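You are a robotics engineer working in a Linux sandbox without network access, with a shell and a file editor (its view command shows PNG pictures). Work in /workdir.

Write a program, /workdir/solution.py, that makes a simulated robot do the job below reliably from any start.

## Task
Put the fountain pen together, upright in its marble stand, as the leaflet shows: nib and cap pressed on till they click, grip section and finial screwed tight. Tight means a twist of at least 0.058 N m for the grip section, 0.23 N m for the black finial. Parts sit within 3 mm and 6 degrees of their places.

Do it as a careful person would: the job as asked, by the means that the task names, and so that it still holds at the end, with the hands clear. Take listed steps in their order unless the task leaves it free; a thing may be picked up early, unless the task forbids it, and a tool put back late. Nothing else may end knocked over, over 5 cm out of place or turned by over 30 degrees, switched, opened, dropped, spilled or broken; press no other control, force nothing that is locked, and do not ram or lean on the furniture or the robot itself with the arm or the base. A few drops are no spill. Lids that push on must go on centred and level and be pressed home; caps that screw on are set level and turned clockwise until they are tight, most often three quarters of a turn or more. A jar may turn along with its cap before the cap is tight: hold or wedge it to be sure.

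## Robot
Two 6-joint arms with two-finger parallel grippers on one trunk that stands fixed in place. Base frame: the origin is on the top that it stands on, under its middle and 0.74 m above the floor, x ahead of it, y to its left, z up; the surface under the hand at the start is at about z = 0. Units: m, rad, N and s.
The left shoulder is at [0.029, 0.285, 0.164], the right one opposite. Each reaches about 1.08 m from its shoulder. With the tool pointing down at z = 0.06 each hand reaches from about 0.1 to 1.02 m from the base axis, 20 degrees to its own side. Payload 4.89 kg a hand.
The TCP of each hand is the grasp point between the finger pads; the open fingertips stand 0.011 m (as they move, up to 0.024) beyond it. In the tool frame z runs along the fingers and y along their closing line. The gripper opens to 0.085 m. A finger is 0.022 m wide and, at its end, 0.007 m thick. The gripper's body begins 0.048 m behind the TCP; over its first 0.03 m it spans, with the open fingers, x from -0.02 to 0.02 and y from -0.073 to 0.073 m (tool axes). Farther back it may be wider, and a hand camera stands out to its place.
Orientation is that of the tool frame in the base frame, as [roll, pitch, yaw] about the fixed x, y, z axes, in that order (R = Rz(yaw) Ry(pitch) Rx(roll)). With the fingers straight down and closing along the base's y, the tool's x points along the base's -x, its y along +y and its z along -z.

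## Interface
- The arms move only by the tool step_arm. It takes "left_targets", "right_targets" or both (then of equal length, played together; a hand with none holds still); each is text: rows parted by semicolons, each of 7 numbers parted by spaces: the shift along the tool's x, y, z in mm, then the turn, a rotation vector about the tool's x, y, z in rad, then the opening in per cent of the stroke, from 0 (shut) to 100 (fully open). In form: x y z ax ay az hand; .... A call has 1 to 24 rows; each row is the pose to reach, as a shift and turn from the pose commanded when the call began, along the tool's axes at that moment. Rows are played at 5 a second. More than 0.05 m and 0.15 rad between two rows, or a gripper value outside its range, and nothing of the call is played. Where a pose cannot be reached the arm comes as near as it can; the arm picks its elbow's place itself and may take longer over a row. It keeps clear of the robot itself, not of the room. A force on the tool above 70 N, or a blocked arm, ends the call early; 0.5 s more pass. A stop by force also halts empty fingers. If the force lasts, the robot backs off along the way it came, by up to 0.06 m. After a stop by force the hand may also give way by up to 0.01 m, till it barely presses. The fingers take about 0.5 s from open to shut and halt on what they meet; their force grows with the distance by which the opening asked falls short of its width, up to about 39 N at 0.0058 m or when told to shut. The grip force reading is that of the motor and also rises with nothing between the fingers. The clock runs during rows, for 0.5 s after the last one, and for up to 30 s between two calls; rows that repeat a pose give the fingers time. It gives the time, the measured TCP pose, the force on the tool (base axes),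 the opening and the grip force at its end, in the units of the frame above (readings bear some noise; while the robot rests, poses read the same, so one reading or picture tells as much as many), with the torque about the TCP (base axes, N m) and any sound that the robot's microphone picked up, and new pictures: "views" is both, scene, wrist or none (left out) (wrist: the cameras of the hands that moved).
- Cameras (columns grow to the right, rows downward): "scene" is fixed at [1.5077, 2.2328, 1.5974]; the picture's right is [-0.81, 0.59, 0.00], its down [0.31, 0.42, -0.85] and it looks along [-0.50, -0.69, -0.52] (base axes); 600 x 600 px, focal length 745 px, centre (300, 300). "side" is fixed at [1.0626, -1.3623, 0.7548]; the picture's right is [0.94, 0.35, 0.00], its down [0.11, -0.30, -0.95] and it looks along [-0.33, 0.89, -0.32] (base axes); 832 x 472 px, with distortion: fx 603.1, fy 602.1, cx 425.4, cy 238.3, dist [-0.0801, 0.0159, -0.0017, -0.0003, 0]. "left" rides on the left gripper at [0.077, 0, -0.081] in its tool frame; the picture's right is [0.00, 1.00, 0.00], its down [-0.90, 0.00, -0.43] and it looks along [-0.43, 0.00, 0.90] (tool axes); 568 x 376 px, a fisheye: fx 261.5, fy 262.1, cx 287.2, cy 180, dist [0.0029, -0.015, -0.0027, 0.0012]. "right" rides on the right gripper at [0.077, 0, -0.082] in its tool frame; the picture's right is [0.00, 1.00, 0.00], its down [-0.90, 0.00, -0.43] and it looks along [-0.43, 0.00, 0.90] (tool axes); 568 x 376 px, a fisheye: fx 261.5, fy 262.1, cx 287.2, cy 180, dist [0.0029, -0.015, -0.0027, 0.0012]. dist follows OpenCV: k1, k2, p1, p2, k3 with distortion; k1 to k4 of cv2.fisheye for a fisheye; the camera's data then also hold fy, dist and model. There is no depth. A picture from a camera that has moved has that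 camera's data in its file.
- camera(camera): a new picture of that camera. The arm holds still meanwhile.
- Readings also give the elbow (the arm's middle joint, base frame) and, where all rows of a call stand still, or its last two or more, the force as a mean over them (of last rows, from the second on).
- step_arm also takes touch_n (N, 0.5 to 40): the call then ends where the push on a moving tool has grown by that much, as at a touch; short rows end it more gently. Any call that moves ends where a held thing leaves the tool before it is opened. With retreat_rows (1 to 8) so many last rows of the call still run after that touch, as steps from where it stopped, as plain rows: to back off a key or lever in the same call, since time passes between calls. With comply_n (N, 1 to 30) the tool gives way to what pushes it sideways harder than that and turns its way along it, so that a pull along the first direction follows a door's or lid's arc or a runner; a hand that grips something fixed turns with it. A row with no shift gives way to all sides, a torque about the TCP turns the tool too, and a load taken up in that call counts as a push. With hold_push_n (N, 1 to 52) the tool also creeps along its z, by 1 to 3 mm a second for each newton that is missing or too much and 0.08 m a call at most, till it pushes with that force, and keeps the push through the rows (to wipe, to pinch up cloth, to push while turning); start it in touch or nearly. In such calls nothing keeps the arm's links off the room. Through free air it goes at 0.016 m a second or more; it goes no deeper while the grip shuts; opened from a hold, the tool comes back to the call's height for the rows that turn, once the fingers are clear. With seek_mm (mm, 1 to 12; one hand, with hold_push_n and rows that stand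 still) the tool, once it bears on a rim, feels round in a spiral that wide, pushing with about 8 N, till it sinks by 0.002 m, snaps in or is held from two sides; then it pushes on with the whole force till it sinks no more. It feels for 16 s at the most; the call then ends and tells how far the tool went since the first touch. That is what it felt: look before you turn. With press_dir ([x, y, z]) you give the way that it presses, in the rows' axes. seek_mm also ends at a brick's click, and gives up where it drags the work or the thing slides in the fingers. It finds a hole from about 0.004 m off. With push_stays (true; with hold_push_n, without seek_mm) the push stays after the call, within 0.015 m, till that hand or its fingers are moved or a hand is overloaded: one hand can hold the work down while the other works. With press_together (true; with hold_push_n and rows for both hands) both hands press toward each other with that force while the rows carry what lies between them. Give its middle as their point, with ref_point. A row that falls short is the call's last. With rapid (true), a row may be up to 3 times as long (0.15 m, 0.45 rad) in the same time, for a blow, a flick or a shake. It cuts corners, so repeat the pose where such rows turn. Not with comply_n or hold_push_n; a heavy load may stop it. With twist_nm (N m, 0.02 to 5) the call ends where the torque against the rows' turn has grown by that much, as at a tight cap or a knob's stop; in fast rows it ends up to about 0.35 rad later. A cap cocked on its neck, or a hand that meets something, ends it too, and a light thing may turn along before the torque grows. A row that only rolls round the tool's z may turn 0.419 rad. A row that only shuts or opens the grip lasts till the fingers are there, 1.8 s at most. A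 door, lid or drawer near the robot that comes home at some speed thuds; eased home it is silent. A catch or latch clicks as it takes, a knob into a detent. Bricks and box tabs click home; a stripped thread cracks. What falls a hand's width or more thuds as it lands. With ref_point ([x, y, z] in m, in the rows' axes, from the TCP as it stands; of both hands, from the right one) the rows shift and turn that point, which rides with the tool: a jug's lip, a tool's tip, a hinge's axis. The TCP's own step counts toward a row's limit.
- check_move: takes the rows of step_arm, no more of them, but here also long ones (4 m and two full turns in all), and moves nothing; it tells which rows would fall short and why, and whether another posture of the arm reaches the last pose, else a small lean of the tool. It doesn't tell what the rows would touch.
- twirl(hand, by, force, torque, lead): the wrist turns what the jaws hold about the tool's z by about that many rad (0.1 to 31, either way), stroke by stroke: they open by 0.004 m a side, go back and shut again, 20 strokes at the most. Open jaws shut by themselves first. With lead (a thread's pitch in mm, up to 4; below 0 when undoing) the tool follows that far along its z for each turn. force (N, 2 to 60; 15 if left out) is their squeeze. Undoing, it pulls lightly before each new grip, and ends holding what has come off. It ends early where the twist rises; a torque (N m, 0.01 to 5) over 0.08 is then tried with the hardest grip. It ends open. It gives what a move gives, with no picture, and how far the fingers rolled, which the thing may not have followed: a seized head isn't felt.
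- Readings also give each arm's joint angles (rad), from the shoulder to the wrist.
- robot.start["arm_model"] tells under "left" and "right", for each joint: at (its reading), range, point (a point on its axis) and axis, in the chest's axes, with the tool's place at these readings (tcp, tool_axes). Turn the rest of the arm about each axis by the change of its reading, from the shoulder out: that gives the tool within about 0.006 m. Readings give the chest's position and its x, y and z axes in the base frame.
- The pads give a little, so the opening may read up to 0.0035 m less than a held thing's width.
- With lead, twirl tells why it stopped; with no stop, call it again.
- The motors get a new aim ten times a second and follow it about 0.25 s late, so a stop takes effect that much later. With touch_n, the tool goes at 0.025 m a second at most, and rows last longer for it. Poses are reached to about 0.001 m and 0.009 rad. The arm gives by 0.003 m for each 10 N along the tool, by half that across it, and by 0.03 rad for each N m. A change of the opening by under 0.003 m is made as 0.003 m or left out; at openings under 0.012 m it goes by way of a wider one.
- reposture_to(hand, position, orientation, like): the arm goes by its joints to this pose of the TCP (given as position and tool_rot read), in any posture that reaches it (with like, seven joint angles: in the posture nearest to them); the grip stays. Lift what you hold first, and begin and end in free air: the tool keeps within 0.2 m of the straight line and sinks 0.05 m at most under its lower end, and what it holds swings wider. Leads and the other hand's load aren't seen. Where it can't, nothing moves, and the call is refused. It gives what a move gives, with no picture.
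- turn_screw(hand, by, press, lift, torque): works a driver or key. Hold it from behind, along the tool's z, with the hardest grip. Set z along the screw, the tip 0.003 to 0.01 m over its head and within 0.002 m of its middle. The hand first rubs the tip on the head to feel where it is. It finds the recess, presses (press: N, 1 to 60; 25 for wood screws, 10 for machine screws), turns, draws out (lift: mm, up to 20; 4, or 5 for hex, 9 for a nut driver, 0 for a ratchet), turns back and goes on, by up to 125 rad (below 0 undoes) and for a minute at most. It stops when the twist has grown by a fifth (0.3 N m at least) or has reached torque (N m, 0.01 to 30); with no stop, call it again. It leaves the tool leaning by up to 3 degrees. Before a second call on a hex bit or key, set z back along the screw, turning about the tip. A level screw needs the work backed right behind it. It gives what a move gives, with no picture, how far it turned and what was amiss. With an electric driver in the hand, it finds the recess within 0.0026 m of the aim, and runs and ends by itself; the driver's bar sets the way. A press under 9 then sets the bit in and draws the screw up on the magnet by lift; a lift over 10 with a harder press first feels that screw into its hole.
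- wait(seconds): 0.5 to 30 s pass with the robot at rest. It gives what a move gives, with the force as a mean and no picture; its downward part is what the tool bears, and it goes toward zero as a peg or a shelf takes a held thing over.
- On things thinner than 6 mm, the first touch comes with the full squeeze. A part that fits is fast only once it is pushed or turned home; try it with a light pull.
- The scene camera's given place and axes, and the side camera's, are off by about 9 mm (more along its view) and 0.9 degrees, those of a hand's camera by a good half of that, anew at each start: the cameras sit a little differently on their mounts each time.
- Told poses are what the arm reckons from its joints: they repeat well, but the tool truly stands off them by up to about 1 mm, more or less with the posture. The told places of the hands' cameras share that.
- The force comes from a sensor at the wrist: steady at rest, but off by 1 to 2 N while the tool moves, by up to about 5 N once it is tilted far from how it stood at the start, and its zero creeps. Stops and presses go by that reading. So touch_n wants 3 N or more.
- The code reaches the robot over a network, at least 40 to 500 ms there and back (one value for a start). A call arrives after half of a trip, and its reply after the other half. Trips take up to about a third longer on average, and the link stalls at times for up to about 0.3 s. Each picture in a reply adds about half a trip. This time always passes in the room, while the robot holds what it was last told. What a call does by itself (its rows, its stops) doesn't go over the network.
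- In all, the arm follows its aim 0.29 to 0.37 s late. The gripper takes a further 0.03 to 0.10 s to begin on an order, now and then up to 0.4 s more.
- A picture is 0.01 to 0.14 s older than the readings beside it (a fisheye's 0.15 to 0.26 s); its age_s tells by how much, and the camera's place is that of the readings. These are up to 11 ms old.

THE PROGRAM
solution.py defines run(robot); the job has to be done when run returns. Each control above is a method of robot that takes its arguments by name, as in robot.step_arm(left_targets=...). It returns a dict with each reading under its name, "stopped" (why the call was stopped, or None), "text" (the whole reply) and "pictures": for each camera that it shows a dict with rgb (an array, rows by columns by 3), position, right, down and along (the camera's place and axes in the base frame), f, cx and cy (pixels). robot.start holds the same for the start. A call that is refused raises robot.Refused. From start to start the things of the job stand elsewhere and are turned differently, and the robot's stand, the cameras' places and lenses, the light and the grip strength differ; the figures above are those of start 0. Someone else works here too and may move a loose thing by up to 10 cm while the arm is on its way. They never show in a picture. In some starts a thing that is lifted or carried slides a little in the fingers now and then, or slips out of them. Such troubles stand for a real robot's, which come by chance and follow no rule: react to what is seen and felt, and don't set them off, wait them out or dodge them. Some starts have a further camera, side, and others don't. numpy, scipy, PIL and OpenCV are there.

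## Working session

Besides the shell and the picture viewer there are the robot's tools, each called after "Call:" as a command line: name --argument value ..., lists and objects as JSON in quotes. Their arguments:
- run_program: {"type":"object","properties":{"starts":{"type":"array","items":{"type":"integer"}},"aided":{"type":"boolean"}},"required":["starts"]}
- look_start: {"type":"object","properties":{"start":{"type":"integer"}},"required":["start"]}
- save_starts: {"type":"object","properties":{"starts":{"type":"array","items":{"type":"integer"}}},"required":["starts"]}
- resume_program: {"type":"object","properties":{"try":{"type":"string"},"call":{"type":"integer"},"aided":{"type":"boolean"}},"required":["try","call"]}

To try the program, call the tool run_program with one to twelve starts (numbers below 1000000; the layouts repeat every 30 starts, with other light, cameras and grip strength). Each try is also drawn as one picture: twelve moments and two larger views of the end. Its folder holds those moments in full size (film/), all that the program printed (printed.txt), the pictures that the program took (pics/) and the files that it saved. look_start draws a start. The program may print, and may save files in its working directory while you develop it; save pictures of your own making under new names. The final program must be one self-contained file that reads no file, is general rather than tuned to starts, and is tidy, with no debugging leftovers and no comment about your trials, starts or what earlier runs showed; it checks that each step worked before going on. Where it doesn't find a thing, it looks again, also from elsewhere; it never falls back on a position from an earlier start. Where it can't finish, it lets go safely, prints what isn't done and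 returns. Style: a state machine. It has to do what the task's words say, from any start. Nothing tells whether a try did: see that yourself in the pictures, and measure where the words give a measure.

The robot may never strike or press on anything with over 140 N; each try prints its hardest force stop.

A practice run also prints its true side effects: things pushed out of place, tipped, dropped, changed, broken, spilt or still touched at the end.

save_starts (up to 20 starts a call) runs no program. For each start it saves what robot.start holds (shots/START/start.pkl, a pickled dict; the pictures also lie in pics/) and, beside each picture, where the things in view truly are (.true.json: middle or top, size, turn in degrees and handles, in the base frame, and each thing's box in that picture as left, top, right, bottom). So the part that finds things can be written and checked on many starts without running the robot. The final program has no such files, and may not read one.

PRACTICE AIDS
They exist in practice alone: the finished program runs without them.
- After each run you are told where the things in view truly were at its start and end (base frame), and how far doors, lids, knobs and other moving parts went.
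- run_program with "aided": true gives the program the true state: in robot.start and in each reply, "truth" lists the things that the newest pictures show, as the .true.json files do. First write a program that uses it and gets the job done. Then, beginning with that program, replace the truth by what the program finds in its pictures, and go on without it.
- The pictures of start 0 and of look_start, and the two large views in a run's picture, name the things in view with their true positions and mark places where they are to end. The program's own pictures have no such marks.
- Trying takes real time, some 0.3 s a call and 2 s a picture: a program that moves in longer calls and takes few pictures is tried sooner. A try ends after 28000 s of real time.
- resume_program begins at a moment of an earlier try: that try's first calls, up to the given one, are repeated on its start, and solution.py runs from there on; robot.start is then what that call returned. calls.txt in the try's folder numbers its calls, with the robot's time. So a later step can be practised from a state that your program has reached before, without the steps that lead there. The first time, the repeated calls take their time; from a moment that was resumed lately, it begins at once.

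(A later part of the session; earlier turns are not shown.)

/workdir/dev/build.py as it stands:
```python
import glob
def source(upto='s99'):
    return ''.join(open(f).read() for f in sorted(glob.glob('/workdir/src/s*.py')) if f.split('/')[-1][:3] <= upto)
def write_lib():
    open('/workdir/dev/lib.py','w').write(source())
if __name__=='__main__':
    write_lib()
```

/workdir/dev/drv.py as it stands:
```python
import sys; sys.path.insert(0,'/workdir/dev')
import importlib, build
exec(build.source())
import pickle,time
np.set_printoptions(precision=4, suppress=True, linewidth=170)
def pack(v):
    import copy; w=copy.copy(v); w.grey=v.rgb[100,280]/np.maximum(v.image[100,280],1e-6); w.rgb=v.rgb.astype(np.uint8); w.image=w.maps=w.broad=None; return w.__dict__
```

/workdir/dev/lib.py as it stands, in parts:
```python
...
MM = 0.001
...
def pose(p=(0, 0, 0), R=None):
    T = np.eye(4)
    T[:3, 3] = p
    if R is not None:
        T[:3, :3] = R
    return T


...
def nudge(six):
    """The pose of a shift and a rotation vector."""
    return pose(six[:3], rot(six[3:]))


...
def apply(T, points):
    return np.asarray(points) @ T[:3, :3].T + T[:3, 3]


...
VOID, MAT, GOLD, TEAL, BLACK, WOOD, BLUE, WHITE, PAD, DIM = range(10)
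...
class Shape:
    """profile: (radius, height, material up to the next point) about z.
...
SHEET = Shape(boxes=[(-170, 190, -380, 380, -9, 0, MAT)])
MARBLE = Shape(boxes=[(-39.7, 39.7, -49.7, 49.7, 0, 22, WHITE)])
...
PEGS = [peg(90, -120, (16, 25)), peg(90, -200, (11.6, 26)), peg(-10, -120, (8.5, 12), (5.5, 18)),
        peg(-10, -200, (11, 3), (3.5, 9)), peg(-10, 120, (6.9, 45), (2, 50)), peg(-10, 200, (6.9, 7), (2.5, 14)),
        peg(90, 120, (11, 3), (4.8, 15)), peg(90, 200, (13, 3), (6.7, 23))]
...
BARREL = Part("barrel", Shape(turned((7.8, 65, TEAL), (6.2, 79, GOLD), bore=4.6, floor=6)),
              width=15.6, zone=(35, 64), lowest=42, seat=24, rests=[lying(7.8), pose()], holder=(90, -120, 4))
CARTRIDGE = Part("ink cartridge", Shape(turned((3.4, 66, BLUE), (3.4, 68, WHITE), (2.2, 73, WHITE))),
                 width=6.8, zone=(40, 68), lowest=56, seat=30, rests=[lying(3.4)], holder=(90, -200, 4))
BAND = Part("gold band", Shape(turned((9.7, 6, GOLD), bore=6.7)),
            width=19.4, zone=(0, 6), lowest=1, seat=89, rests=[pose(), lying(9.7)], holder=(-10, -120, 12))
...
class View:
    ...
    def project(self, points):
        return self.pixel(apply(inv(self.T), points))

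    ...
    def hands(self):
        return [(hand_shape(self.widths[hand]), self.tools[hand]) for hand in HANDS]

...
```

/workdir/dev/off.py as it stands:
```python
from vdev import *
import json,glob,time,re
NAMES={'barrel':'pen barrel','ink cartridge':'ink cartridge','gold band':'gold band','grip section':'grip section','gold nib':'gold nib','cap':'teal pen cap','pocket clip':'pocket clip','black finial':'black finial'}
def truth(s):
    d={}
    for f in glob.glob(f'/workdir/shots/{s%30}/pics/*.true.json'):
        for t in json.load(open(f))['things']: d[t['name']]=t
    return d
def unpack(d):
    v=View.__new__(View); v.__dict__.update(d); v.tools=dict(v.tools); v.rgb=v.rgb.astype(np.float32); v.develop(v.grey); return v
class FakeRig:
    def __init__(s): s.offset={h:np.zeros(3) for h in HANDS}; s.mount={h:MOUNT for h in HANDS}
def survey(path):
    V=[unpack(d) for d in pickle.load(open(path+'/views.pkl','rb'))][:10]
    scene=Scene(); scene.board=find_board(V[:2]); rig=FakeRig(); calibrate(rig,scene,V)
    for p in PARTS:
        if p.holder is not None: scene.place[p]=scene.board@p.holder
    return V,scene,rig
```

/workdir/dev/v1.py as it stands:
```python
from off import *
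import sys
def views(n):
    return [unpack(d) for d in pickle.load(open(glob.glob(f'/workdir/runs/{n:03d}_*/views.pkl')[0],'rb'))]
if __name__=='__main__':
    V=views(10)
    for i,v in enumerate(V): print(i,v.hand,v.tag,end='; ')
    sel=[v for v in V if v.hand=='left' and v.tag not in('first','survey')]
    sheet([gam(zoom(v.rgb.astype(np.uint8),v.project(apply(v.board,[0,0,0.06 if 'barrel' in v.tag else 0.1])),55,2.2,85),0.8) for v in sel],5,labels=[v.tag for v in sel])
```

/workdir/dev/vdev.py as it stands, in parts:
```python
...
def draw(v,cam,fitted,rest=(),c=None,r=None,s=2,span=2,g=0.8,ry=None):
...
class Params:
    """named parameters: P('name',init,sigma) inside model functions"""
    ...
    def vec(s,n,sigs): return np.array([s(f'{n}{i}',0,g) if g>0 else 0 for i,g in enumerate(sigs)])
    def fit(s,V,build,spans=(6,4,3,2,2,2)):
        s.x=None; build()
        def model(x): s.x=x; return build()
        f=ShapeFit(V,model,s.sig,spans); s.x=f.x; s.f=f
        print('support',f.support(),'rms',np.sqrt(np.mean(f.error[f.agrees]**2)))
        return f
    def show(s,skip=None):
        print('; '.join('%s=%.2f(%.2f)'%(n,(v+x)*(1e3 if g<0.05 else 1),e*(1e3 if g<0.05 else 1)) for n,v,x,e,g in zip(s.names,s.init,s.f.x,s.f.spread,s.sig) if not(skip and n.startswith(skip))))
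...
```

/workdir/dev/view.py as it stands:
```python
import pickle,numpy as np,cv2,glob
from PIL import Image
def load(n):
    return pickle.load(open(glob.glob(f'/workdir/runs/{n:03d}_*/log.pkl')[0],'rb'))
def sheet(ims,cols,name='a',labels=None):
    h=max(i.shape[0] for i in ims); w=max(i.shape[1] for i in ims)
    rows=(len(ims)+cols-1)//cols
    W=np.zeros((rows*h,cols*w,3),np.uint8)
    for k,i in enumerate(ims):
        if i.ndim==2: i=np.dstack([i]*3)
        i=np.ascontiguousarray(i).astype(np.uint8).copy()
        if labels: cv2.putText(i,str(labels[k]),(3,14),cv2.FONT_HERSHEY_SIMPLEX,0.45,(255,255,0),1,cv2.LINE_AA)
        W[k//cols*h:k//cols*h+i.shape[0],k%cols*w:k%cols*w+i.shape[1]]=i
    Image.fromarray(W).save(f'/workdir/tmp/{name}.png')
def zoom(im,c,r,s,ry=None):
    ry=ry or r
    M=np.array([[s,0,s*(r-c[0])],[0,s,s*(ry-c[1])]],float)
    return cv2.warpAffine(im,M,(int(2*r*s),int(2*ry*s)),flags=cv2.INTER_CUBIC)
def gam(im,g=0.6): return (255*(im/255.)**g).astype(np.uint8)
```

Call:
run_program --starts '[0]' --aided true

```text
start 0: the program ran to its end; ended at 342 s after 312 calls; force stops 0; side effects: none; picture: runs/012_start0/film.png
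truly, at the start (base frame, m): pen barrel middle [0.595, -0.12, 0.053], turned 90.0 degrees; ink cartridge middle [0.595, -0.2, 0.05], turned 90.0 degrees; gold band middle [0.495, -0.12, 0.024], turned 90.0 degrees; pocket clip middle [0.532, -0.096, 0.018], turned 49.0 degrees; grip section middle [0.581, 0.011, 0.016], turned 90.0 degrees; gold nib middle [0.428, 0.156, 0.014], turned 37.0 degrees; teal pen cap middle [0.525, 0.235, 0.019], turned 142.0 degrees; black finial middle [0.622, 0.122, 0.018], turned -46.0 degrees; marble pen stand middle [0.505, 0.0, 0.035], turned 90.0 degrees; fountain pen board middle [0.515, 0.0, 0.03], turned 90.0 degrees; fountain pen leaflet middle [0.239, 0.0, 0.133], turned 90.0 degrees
truly, at the end (base frame, m): pen barrel middle [0.595, -0.12, 0.053], turned 90.0 degrees; ink cartridge middle [0.595, -0.2, 0.05], turned 90.0 degrees; gold band middle [0.495, -0.12, 0.024], turned 90.0 degrees; pocket clip middle [0.532, -0.096, 0.018], turned 49.0 degrees; grip section middle [0.581, 0.011, 0.016], turned 90.0 degrees; gold nib middle [0.428, 0.156, 0.014], turned 37.0 degrees; teal pen cap middle [0.525, 0.235, 0.019], turned 142.0 degrees; black finial middle [0.622, 0.122, 0.018], turned -46.0 degrees; marble pen stand middle [0.505, 0.0, 0.035], turned 90.0 degrees; fountain pen board middle [0.515, 0.0, 0.03], turned 90.0 degrees; fountain pen leaflet middle [0.239, 0.0, 0.133], turned 90.0 degrees; squishy toy middle [0.35, 0.74, 0.186]; coin dish middle [0.2, 0.76, 0.167], turned 180.0 degrees; stamp carousel board middle [0.5, 0.0, -0.239], turned 90.0 degrees
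```

```bash
cd /workdir && python3 - <<'E'
import pickle,numpy as np
np.set_printoptions(precision=2,suppress=True,linewidth=200)
L=pickle.load(open('runs/012_start0/L.pkl','rb'))
for tag in dict.fromkeys(l[0] for l in L):
    I=[i for i,l in enumerate(L) if l[0]==tag and i]
    e=np.array([L[i][2] for i in I]); d=np.array([L[i][2]-L[i-1][2] for i in I]); r=np.array([L[i][3] for i in I])
    print('%-12s'%tag,'mean',e.mean(0),'sd',e.std(0),'| change sd',d.std(0),'max',np.abs(d).max(0),'| rot',r.mean(0),r.std(0))
for l in L[11:33]+L[165:187]: print('%-12s'%l[0],l[1],l[2],l[3])
E
```

```text
vert up      mean [0.25 0.41 0.26] sd [0.26 0.23 0.18] | change sd [0.18 0.29 0.22] max [0.4 0.7 0.6] | rot [-2.77 -1.59 -5.2 ] [0.97 0.   0.  ]
vert still   mean [0.2  0.55 0.24] sd [0.31 0.32 0.17] | change sd [0.08 0.07 0.1 ] max [0.3 0.2 0.3] | rot [-4.   -1.58 -5.2 ] [0. 0. 0.]
vert corr    mean [0.15 0.68 0.22] sd [0.38 0.36 0.19] | change sd [0.47 0.48 0.19] max [0.82 1.1  0.4 ] | rot [-4.   -1.58 -5.2 ] [0. 0. 0.]
vert corr2   mean [0.13 0.4  0.23] sd [0.3  0.33 0.16] | change sd [0.49 0.47 0.17] max [0.91 1.24 0.3 ] | rot [-4.   -1.58 -5.2 ] [0. 0. 0.]
vert down    mean [0.27 0.43 0.46] sd [0.28 0.27 0.18] | change sd [0.19 0.17 0.24] max [0.4 0.5 0.6] | rot [-4.   -1.58 -5.2 ] [0. 0. 0.]
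vert touch   mean [0.23 0.47 0.42] sd [0.24 0.28 0.16] | change sd [0.18 0.24 0.22] max [0.5 1.1 0.5] | rot [-4.   -1.58 -5.2 ] [0. 0. 0.]
horiz up     mean [ 1.74  0.06 -0.88] sd [1.   0.47 0.78] | change sd [0.13 0.15 0.22] max [0.3 0.3 0.4] | rot [ 1.65  0.62 -1.19] [0.24 0.2  0.89]
horiz still  mean [ 1.78  0.03 -1.01] sd [0.94 0.45 0.8 ] | change sd [0.07 0.08 0.14] max [0.2 0.3 0.3] | rot [ 2.75  2.21 -1.95] [0.05 0.04 0.38]
horiz corr   mean [ 1.86  0.03 -1.04] sd [0.88 0.4  0.78] | change sd [0.42 0.39 0.37] max [0.73 0.92 0.9 ] | rot [ 2.73  2.23 -1.42] [0.05 0.04 0.81]
horiz corr2  mean [ 1.89  0.12 -1.04] sd [1.02 0.47 0.78] | change sd [0.32 0.37 0.21] max [0.7  0.88 0.4 ] | rot [ 2.69  2.26 -1.49] [0.08 0.06 0.58]
horiz down   mean [ 1.93  0.07 -0.97] sd [0.98 0.44 0.8 ] | change sd [0.15 0.2  0.26] max [0.3 0.4 0.6] | rot [ 2.62  2.32 -1.  ] [0.09 0.08 0.73]
horiz touch  mean [ 1.97 -0.01 -1.01] sd [0.92 0.42 0.75] | change sd [0.18 0.16 0.25] max [0.5 0.4 0.6] | rot [ 2.7   2.25 -1.59] [0.09 0.07 0.69]
vert up      [ 0.  0. 22.] [0.35 0.37 0.3 ] [-2.   -1.59 -5.2 ]
vert still   [0. 0. 0.] [0.35 0.37 0.1 ] [-4.   -1.58 -5.2 ]
vert corr    [ 0.94  1.24 -2.  ] [-0.19  0.14 -0.1 ] [-4.   -1.58 -5.2 ]
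vert still   [0. 0. 0.] [-0.19  0.14 -0.1 ] [-4.   -1.58 -5.2 ]
vert corr2   [ 0.11  0.23 -2.  ] [0.5  0.41 0.2 ] [-4.   -1.58 -5.2 ]
vert down    [ 0.  0. -3.] [0.1  0.51 0.2 ] [-4.   -1.58 -5.2 ]
vert down    [ 0.  0. -3.] [0.3  0.41 0.5 ] [-4.   -1.58 -5.2 ]
vert down    [ 0.  0. -3.] [0.2  0.51 0.3 ] [-4.   -1.58 -5.2 ]
vert touch   [ 0.  0. -3.] [-0.1   0.31  0.4 ] [-4.   -1.58 -5.2 ]
vert touch   [ 0.  0. -3.] [0.2  0.21 0.3 ] [-4.   -1.58 -5.2 ]
vert touch   [ 0.  0. -3.] [0.   0.61 0.3 ] [-4.   -1.58 -5.2 ]
vert up      [ 0.  0. 22.] [0.   0.41 0.3 ] [-2.   -1.59 -5.2 ]
vert still   [0. 0. 0.] [0.   0.41 0.3 ] [-4.   -1.58 -5.2 ]
vert corr    [ 0.13  1.31 -2.  ] [-0.13  0.6   0.1 ] [-4.   -1.58 -5.2 ]
vert still   [0. 0. 0.] [0.07 0.4  0.4 ] [-4.   -1.58 -5.2 ]
vert corr2   [ 0.32 -0.5  -2.  ] [0.25 0.1  0.4 ] [-4.   -1.58 -5.2 ]
vert down    [ 0.  0. -3.] [0.55 0.2  0.6 ] [-4.   -1.58 -5.2 ]
vert down    [ 0.  0. -3.] [0.45 0.6  0.5 ] [-4.   -1.58 -5.2 ]
vert down    [ 0.  0. -3.] [0.55 0.5  0.6 ] [-4.   -1.58 -5.2 ]
vert touch   [ 0.  0. -3.] [0.55 0.5  0.3 ] [-4.   -1.58 -5.2 ]
vert touch   [ 0.  0. -3.] [0.35 0.5  0.6 ] [-4.   -1.58 -5.2 ]
vert touch   [ 0.  0. -3.] [0.45 0.5  0.7 ] [-4.   -1.58 -5.2 ]
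horiz up     [ 0.  0. 22.] [0.51 1.01 0.15] [1.47 0.67 0.22]
horiz still  [0. 0. 0.] [0.51 1.01 0.05] [ 2.73  2.23 -1.78]
horiz corr   [-0.29 -0.9  -2.  ] [ 1.1   0.62 -0.05] [2.73 2.23 0.22]
horiz still  [0. 0. 0.] [0.9  0.82 0.25] [ 2.73  2.23 -1.78]
horiz corr2  [-0.41  0.08 -2.  ] [ 1.11  0.74 -0.05] [ 2.73  2.23 -1.78]
horiz down   [ 0.  0. -3.] [ 1.11  0.74 -0.15] [2.46 2.44 0.19]
horiz down   [ 0.  0. -3.] [1.31 0.64 0.25] [2.46 2.44 0.19]
horiz down   [ 0.  0. -3.] [1.11 0.64 0.45] [2.46 2.44 0.19]
horiz touch  [ 0.  0. -3.] [1.31 0.54 0.25] [ 2.73  2.23 -1.78]
horiz touch  [ 0.  0. -3.] [ 1.31  0.64 -0.05] [ 2.73  2.23 -1.78]
horiz touch  [ 0.  0. -3.] [1.21 0.64 0.05] [ 2.73  2.23 -1.78]
horiz up     [ 0.  0. 22.] [1.11 0.34 0.05] [1.47 0.67 0.22]
horiz still  [0. 0. 0.] [ 1.11  0.34 -0.05] [ 2.73  2.23 -1.78]
horiz corr   [-0.6   0.52 -2.  ] [ 0.91  0.62 -0.35] [ 2.73  2.23 -1.78]
horiz still  [0. 0. 0.] [ 1.01  0.52 -0.35] [ 2.73  2.23 -1.78]
horiz corr2  [-0.3   0.44 -2.  ] [ 0.31  0.88 -0.45] [ 2.59  2.34 -0.79]
horiz down   [ 0.  0. -3.] [ 0.61  0.58 -0.25] [ 2.59  2.34 -0.79]
horiz down   [ 0.  0. -3.] [ 0.61  0.48 -0.05] [ 2.73  2.23 -1.78]
horiz down   [ 0.  0. -3.] [ 0.61  0.38 -0.05] [ 2.73  2.23 -1.78]
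horiz touch  [ 0.  0. -3.] [ 0.71  0.48 -0.35] [ 2.73  2.23 -1.78]
horiz touch  [ 0.  0. -3.] [ 0.91  0.38 -0.45] [ 2.73  2.23 -1.78]
horiz touch  [ 0.  0. -3.] [ 0.81  0.38 -0.15] [ 2.59  2.34 -0.79]
```

```bash
cd /workdir && python3 - <<'E'
import pickle,numpy as np
np.set_printoptions(precision=2,suppress=True,linewidth=200)
L=pickle.load(open('runs/012_start0/L.pkl','rb'))
for name in ('vert','horiz'):
    S=[l for l in L if l[0].startswith(name)]
    C=np.cumsum([l[1] for l in S],0); M=C+np.array([l[2] for l in S])
    for ax in range(3):
        P=np.arange(0.5,1.6,0.01); s=np.array([abs(np.exp(2j*np.pi*M[:,ax]/p).mean()) for p in P]); print(name,ax,'best period',P[s.argmax()].round(2),s.max().round(2), 'at1',s[50].round(2))
    for k in range(14):
        B=M[k*11+4:k*11+11]; print('  C',C[k*11+4,:2],'M mean',B[:,:2].mean(0),'sd',B[:,:2].std(0))
E
```

```text
vert 0 best period 0.96 0.32 at1 0.31
vert 1 best period 1.05 0.26 at1 0.24
vert 2 best period 0.99 0.5 at1 0.45
  C [-0.05 -1.17] M mean [ 0.27 -0.57] sd [0.18 0.17]
  C [1.   0.29] M mean [1.17 0.71] sd [0.18 0.12]
  C [1.45 1.1 ] M mean [1.9  1.51] sd [0.11 0.17]
  C [ 2.75 -0.62] M mean [ 3.06 -0.33] sd [0.09 0.13]
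  C [ 3.64 -0.57] M mean [ 3.99 -0.  ] sd [0.15 0.12]
  C [ 2.39 -1.55] M mean [ 3.03 -1.17] sd [0.13 0.1 ]
  C [ 3.24 -1.42] M mean [ 3.03 -1.04] sd [0.07 0.07]
  C [ 3.98 -1.08] M mean [ 4.3  -1.03] sd [0.11 0.09]
  C [ 2.91 -0.61] M mean [ 2.81 -0.1 ] sd [0.08 0.11]
  C [3.3  0.42] M mean [3.46 0.97] sd [0.18 0.1 ]
  C [ 3.61 -0.28] M mean [ 3.94 -0.17] sd [0.19 0.33]
  C [3.01 1.02] M mean [3.11 2.11] sd [0.17 0.2 ]
  C [2.05 1.75] M mean [2.46 2.03] sd [0.16 0.17]
  C [3.02 0.08] M mean [3.01 0.6 ] sd [0.26 0.08]
horiz 0 best period 1.27 0.39 at1 0.16
horiz 1 best period 1.37 0.39 at1 0.1
horiz 2 best period 1.48 0.18 at1 0.17
  C [-0.42  0.44] M mean [0.13 1.42] sd [0.07 0.12]
  C [-1.11 -0.38] M mean [0.09 0.27] sd [0.09 0.06]
  C [-2.02  0.57] M mean [-1.37  1.08] sd [0.18 0.17]
  C [-2.29 -0.18] M mean [-1.07 -0.39] sd [0.09 0.12]
  C [-2.47  1.11] M mean [-1.45  1.3 ] sd [0.13 0.1 ]
  C [-1.66  2.55] M mean [-0.32  2.47] sd [0.08 0.1 ]
  C [-0.86  2.83] M mean [1.16 2.67] sd [0.13 0.12]
  C [-0.91  3.97] M mean [0.95 3.55] sd [0.1  0.13]
  C [-1.63  5.12] M mean [0.42 5.17] sd [0.14 0.12]
  C [-2.61  6.67] M mean [-0.09  6.84] sd [0.11 0.14]
  C [-3.27  8.41] M mean [-0.32  8.15] sd [0.11 0.08]
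  C [-3.03  8.03] M mean [-0.31  8.07] sd [0.09 0.16]
  C [-3.79  8.58] M mean [-0.29  7.91] sd [0.08 0.1 ]
  C [-5.05  8.8 ] M mean [-1.51  8.58] sd [0.12 0.14]
```

```bash
cd /workdir && python3 - <<'E'
import pickle,numpy as np
np.set_printoptions(precision=2,suppress=True,linewidth=200)
L=pickle.load(open('runs/012_start0/L.pkl','rb'))
for name in ('vert','horiz'):
    S=[l for l in L if l[0].startswith(name)]
    C=np.cumsum([l[1] for l in S],0); E=np.array([l[2] for l in S]); M=C+E
    for k in range(14):
        b=k*11; m0=M[max(b-4,0):b+2,:2].mean(0); m1=M[b+2:b+4,:2].mean(0); m2=M[b+4:b+11,:2].mean(0)
        print(name,'dC',S[b+2][1][:2],'dM',m1-m0,'  dC',S[b+4][1][:2],'dM',m2-m1)
E
```

```text
vert dC [ 0.41 -0.69] dM [0.1 0.3]   dC [-0.46 -0.48] dM [-0.23 -1.17]
vert dC [0.94 1.24] dM [0.4  0.88]   dC [0.11 0.23] dM [0.47 0.51]
vert dC [0.13 1.31] dM [0.05 1.4 ]   dC [ 0.32 -0.5 ] dM [ 0.8  -0.59]
vert dC [ 1.07 -1.4 ] dM [ 0.4  -1.63]   dC [ 0.23 -0.32] dM [ 0.71 -0.33]
vert dC [1.09 0.12] dM [1.07 0.25]   dC [-0.2  -0.08] dM [-0.16  0.05]
vert dC [-1.42 -1.13] dM [-0.78 -0.83]   dC [0.17 0.15] dM [-0.02 -0.17]
vert dC [ 0.35 -0.35] dM [-0.07  0.08]   dC [0.5  0.48] dM [0.03 0.01]
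vert dC [0.56 0.45] dM [0.42 0.68]   dC [ 0.19 -0.11] dM [ 0.8  -0.78]
vert dC [-1.09  0.66] dM [-1.35  1.12]   dC [ 0.03 -0.19] dM [-0.14 -0.2 ]
vert dC [-0.04  1.17] dM [0.63 0.9 ]   dC [ 0.43 -0.14] dM [0.06 0.07]
vert dC [ 0.21 -0.53] dM [-0.48 -0.7 ]   dC [ 0.09 -0.16] dM [ 0.84 -0.57]
vert dC [-0.33  1.17] dM [0.05 1.5 ]   dC [-0.27  0.12] dM [-0.89  0.61]
vert dC [-1.25  1.  ] dM [-1.07  1.47]   dC [ 0.29 -0.26] dM [ 0.36 -1.17]
vert dC [ 1.13 -1.32] dM [ 0.57 -0.35]   dC [-0.16 -0.35] dM [-0.09 -1.2 ]
horiz dC [-0.15  0.89] dM [-0.05  1.  ]   dC [-0.27 -0.45] dM [ 0.09 -0.13]
horiz dC [-0.29 -0.9 ] dM [ 0.17 -1.15]   dC [-0.41  0.08] dM [-0.2   0.01]
horiz dC [-0.6   0.52] dM [-0.83  0.57]   dC [-0.3   0.44] dM [-0.61  0.38]
horiz dC [-0.4  -1.18] dM [ 0.07 -1.48]   dC [0.13 0.43] dM [0.14 0.06]
horiz dC [-0.18  1.36] dM [-0.35  1.55]   dC [-0.   -0.07] dM [-0.04  0.04]
horiz dC [0.36 1.49] dM [0.98 1.25]   dC [ 0.45 -0.04] dM [ 0.09 -0.04]
horiz dC [ 0.77 -0.01] dM [1.43 0.25]   dC [0.03 0.29] dM [0.07 0.01]
horiz dC [-0.26  0.7 ] dM [-0.3   0.88]   dC [0.21 0.43] dM [0.06 0.05]
horiz dC [-1.16  0.69] dM [-1.35  0.93]   dC [0.43 0.47] dM [0.78 0.71]
horiz dC [-1.46  1.09] dM [-1.05  1.05]   dC [0.48 0.46] dM [0.51 0.64]
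horiz dC [-1.05  1.42] dM [-0.87  0.5 ]   dC [0.39 0.32] dM [0.59 0.85]
horiz dC [-0.06 -0.8 ] dM [-0.6 -1. ]   dC [0.3  0.42] dM [0.6  1.01]
horiz dC [-0.7   0.12] dM [-0.03 -0.05]   dC [-0.06  0.43] dM [ 0.06 -0.04]
horiz dC [-1.38  0.7 ] dM [-1.82  1.25]   dC [ 0.11 -0.47] dM [ 0.55 -0.52]
```

```bash
cd /workdir
cd dev && cat > v2.py <<'E'
from v1 import *
V=views(10); B=V[14].board
ims=[]
for i,p,r,ry in ((14,(0,0,72),22,60),(18,(0,0,80),22,60),(25,(0,0,105),22,60),(29,(0,0,100),22,60),(40,(0,0,100),22,60),(20,(90,-200,45),30,60),(22,(90,-200,55),30,60),(10,(90,-120,45),30,60),(31,(-10,-120,15),30,60)):
    v=V[i]; ims.append(gam(zoom(v.rgb.astype(np.uint8),v.project(apply(B,np.array(p)*MM)),30,4.4,ry),0.8))
sheet(ims,5)
E
python3 v2.py
```

```text
(no output)
```

View /workdir/tmp/a.png

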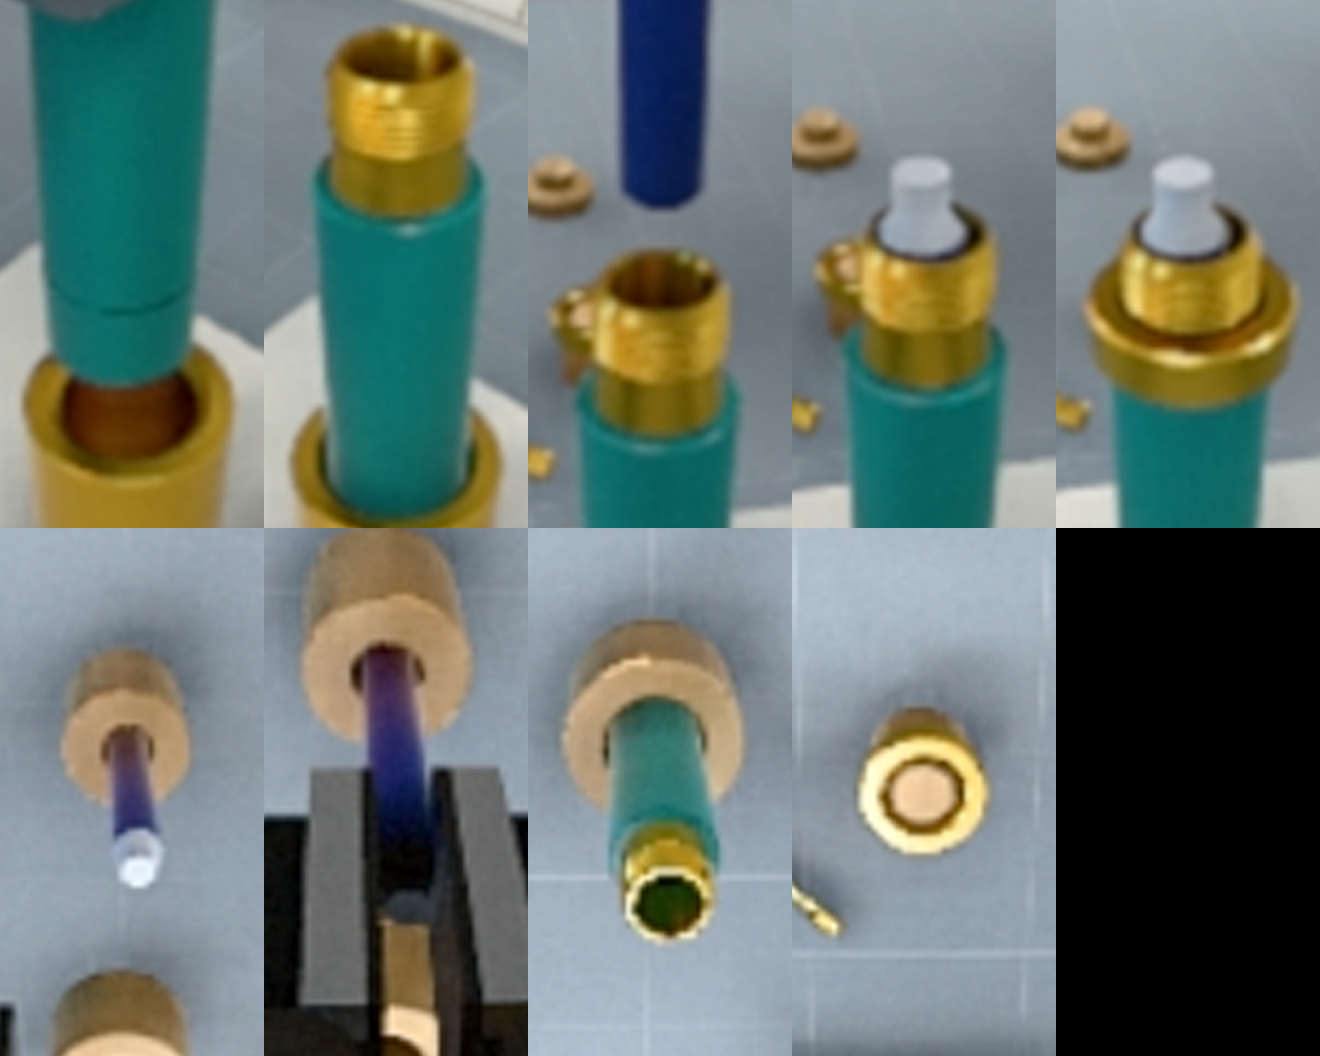

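```bash
cd /workdir/dev && sed -i 's/np.sqrt(np.mean(f.error\[f.agrees\]\*\*2))/np.sqrt(np.average(f.error**2,weights=f.agrees))/' vdev.py && cat > v3.py <<'E'
from v1 import *
V=views(10); B=V[14].board
idx=[14,18,24,25,29,36,40,10,20,31,19,30,41]; W=[V[i] for i in idx]; P=Params()
def build():
    p=lambda n,v,s=0.6:P(n,v,s)
    barrel=Shape([(0,0,TEAL),(p('b0',6.5),0,TEAL),(p('b1',7),6,TEAL),(p('b2',7.7),20,TEAL),(p('b3',8),40,TEAL),(p('b4',8),p('bs',66),TEAL),(p('n',5.9),p('bs',66),GOLD),(p('n',5.9),p('t0',72),GOLD),(p('t',6.2),p('t0',72),GOLD),(p('t',6.2),p('t1',77),GOLD),(p('tt',5.3),79,GOLD),(p('bore',4.3),79,GOLD),(p('bore',4.3),12,GOLD),(0,12,GOLD)])
    cart=Shape([(0,0,BLUE),(p('c0',3.5),0,BLUE),(p('c',3.6),30,BLUE),(p('c',3.6),p('cs',65),WHITE),(p('cn',2.4),p('cs2',68),WHITE),(p('cn',2.4),73,WHITE),(0,73,WHITE)])
    band=Shape([(p('bi',7),0,GOLD),(p('bo',9.8),0,GOLD),(p('bo',9.8),6,GOLD),(p('bi',7),6,GOLD),(p('bi',7),0,GOLD)])
    sock=Shape([(p('so',12),22,GOLD),(p('so',12),p('sh',52),GOLD),(p('si',8.7),p('sh',52),GOLD),(p('si',8.7),26,GOLD),(0,26,GOLD)])
    out=[]
    for i,v in zip(idx,W):
        cam=v.T@nudge(P.vec(f'_v{i}',[.0007]*3+[.002]*3))
        e=lambda n:nudge(P.vec('_'+n,[.0007]*2+[.0003]+[.01]*2+[0]))
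        bod=[(sock,B),(MARBLE,B)]+[(s,B@T) for s,T in PEGS]
        bod.append((barrel,B@BARREL.holder@e('bh') if i<11 else B@pose([0,0,.0625])@e('bo')@pose([0,0,P('_z',0,.002)]) if i==14 else B@pose([0,0,.026])@e('bs')))
        bod.append((cart,B@CARTRIDGE.holder@e('ch') if i<21 else B@pose([0,0,.113])@e('co')@pose([0,0,P('_z2',0,.002)]) if i<26 else B@pose([0,0,.038])@e('cs')))
        bod.append((band,B@BAND.holder@e('dh') if i<32 else B@pose([0,0,.1135])@e('do')@pose([0,0,P('_z3',0,.002)]) if i<38 else B@pose([0,0,.092])@e('ds')))
        out.append((cam,bod,[(SHEET,B)]+v.hands()))
    return out
P.fit(W,build); P.show('_')
M=build()
sheet([draw(v,cam,fi,re,c=apply(B,np.array(p)*MM),r=28,ry=60,s=4.4) for (v,(cam,fi,re)),p in zip(zip(W,M),[(0,0,72),(0,0,80),(0,0,105),(0,0,105),(0,0,100),(0,0,100),(0,0,100),(90,-120,45),(90,-200,45),(-10,-120,15)])],5)
E
python3 v3.py
```

```text
support (np.float64(0.7956891092789182), np.float64(4439.945229776364)) rms 0.32441135880723554
b0=7.55(0.20); b1=7.52(0.17); b2=8.39(0.15); b3=7.65(0.05); b4=7.75(0.05); bs=65.44(0.22); n=6.01(0.08); t0=72.02(0.59); t=6.11(0.06); t1=76.75(0.28); tt=4.96(0.17); bore=4.38(0.28); c0=3.36(0.08); c=3.49(0.06); cs=65.30(0.41); cn=2.45(0.14); cs2=68.10(0.57); bi=6.02(0.31); bo=9.38(0.07); so=11.90(0.04); sh=51.58(0.22); si=9.33(0.14)
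```

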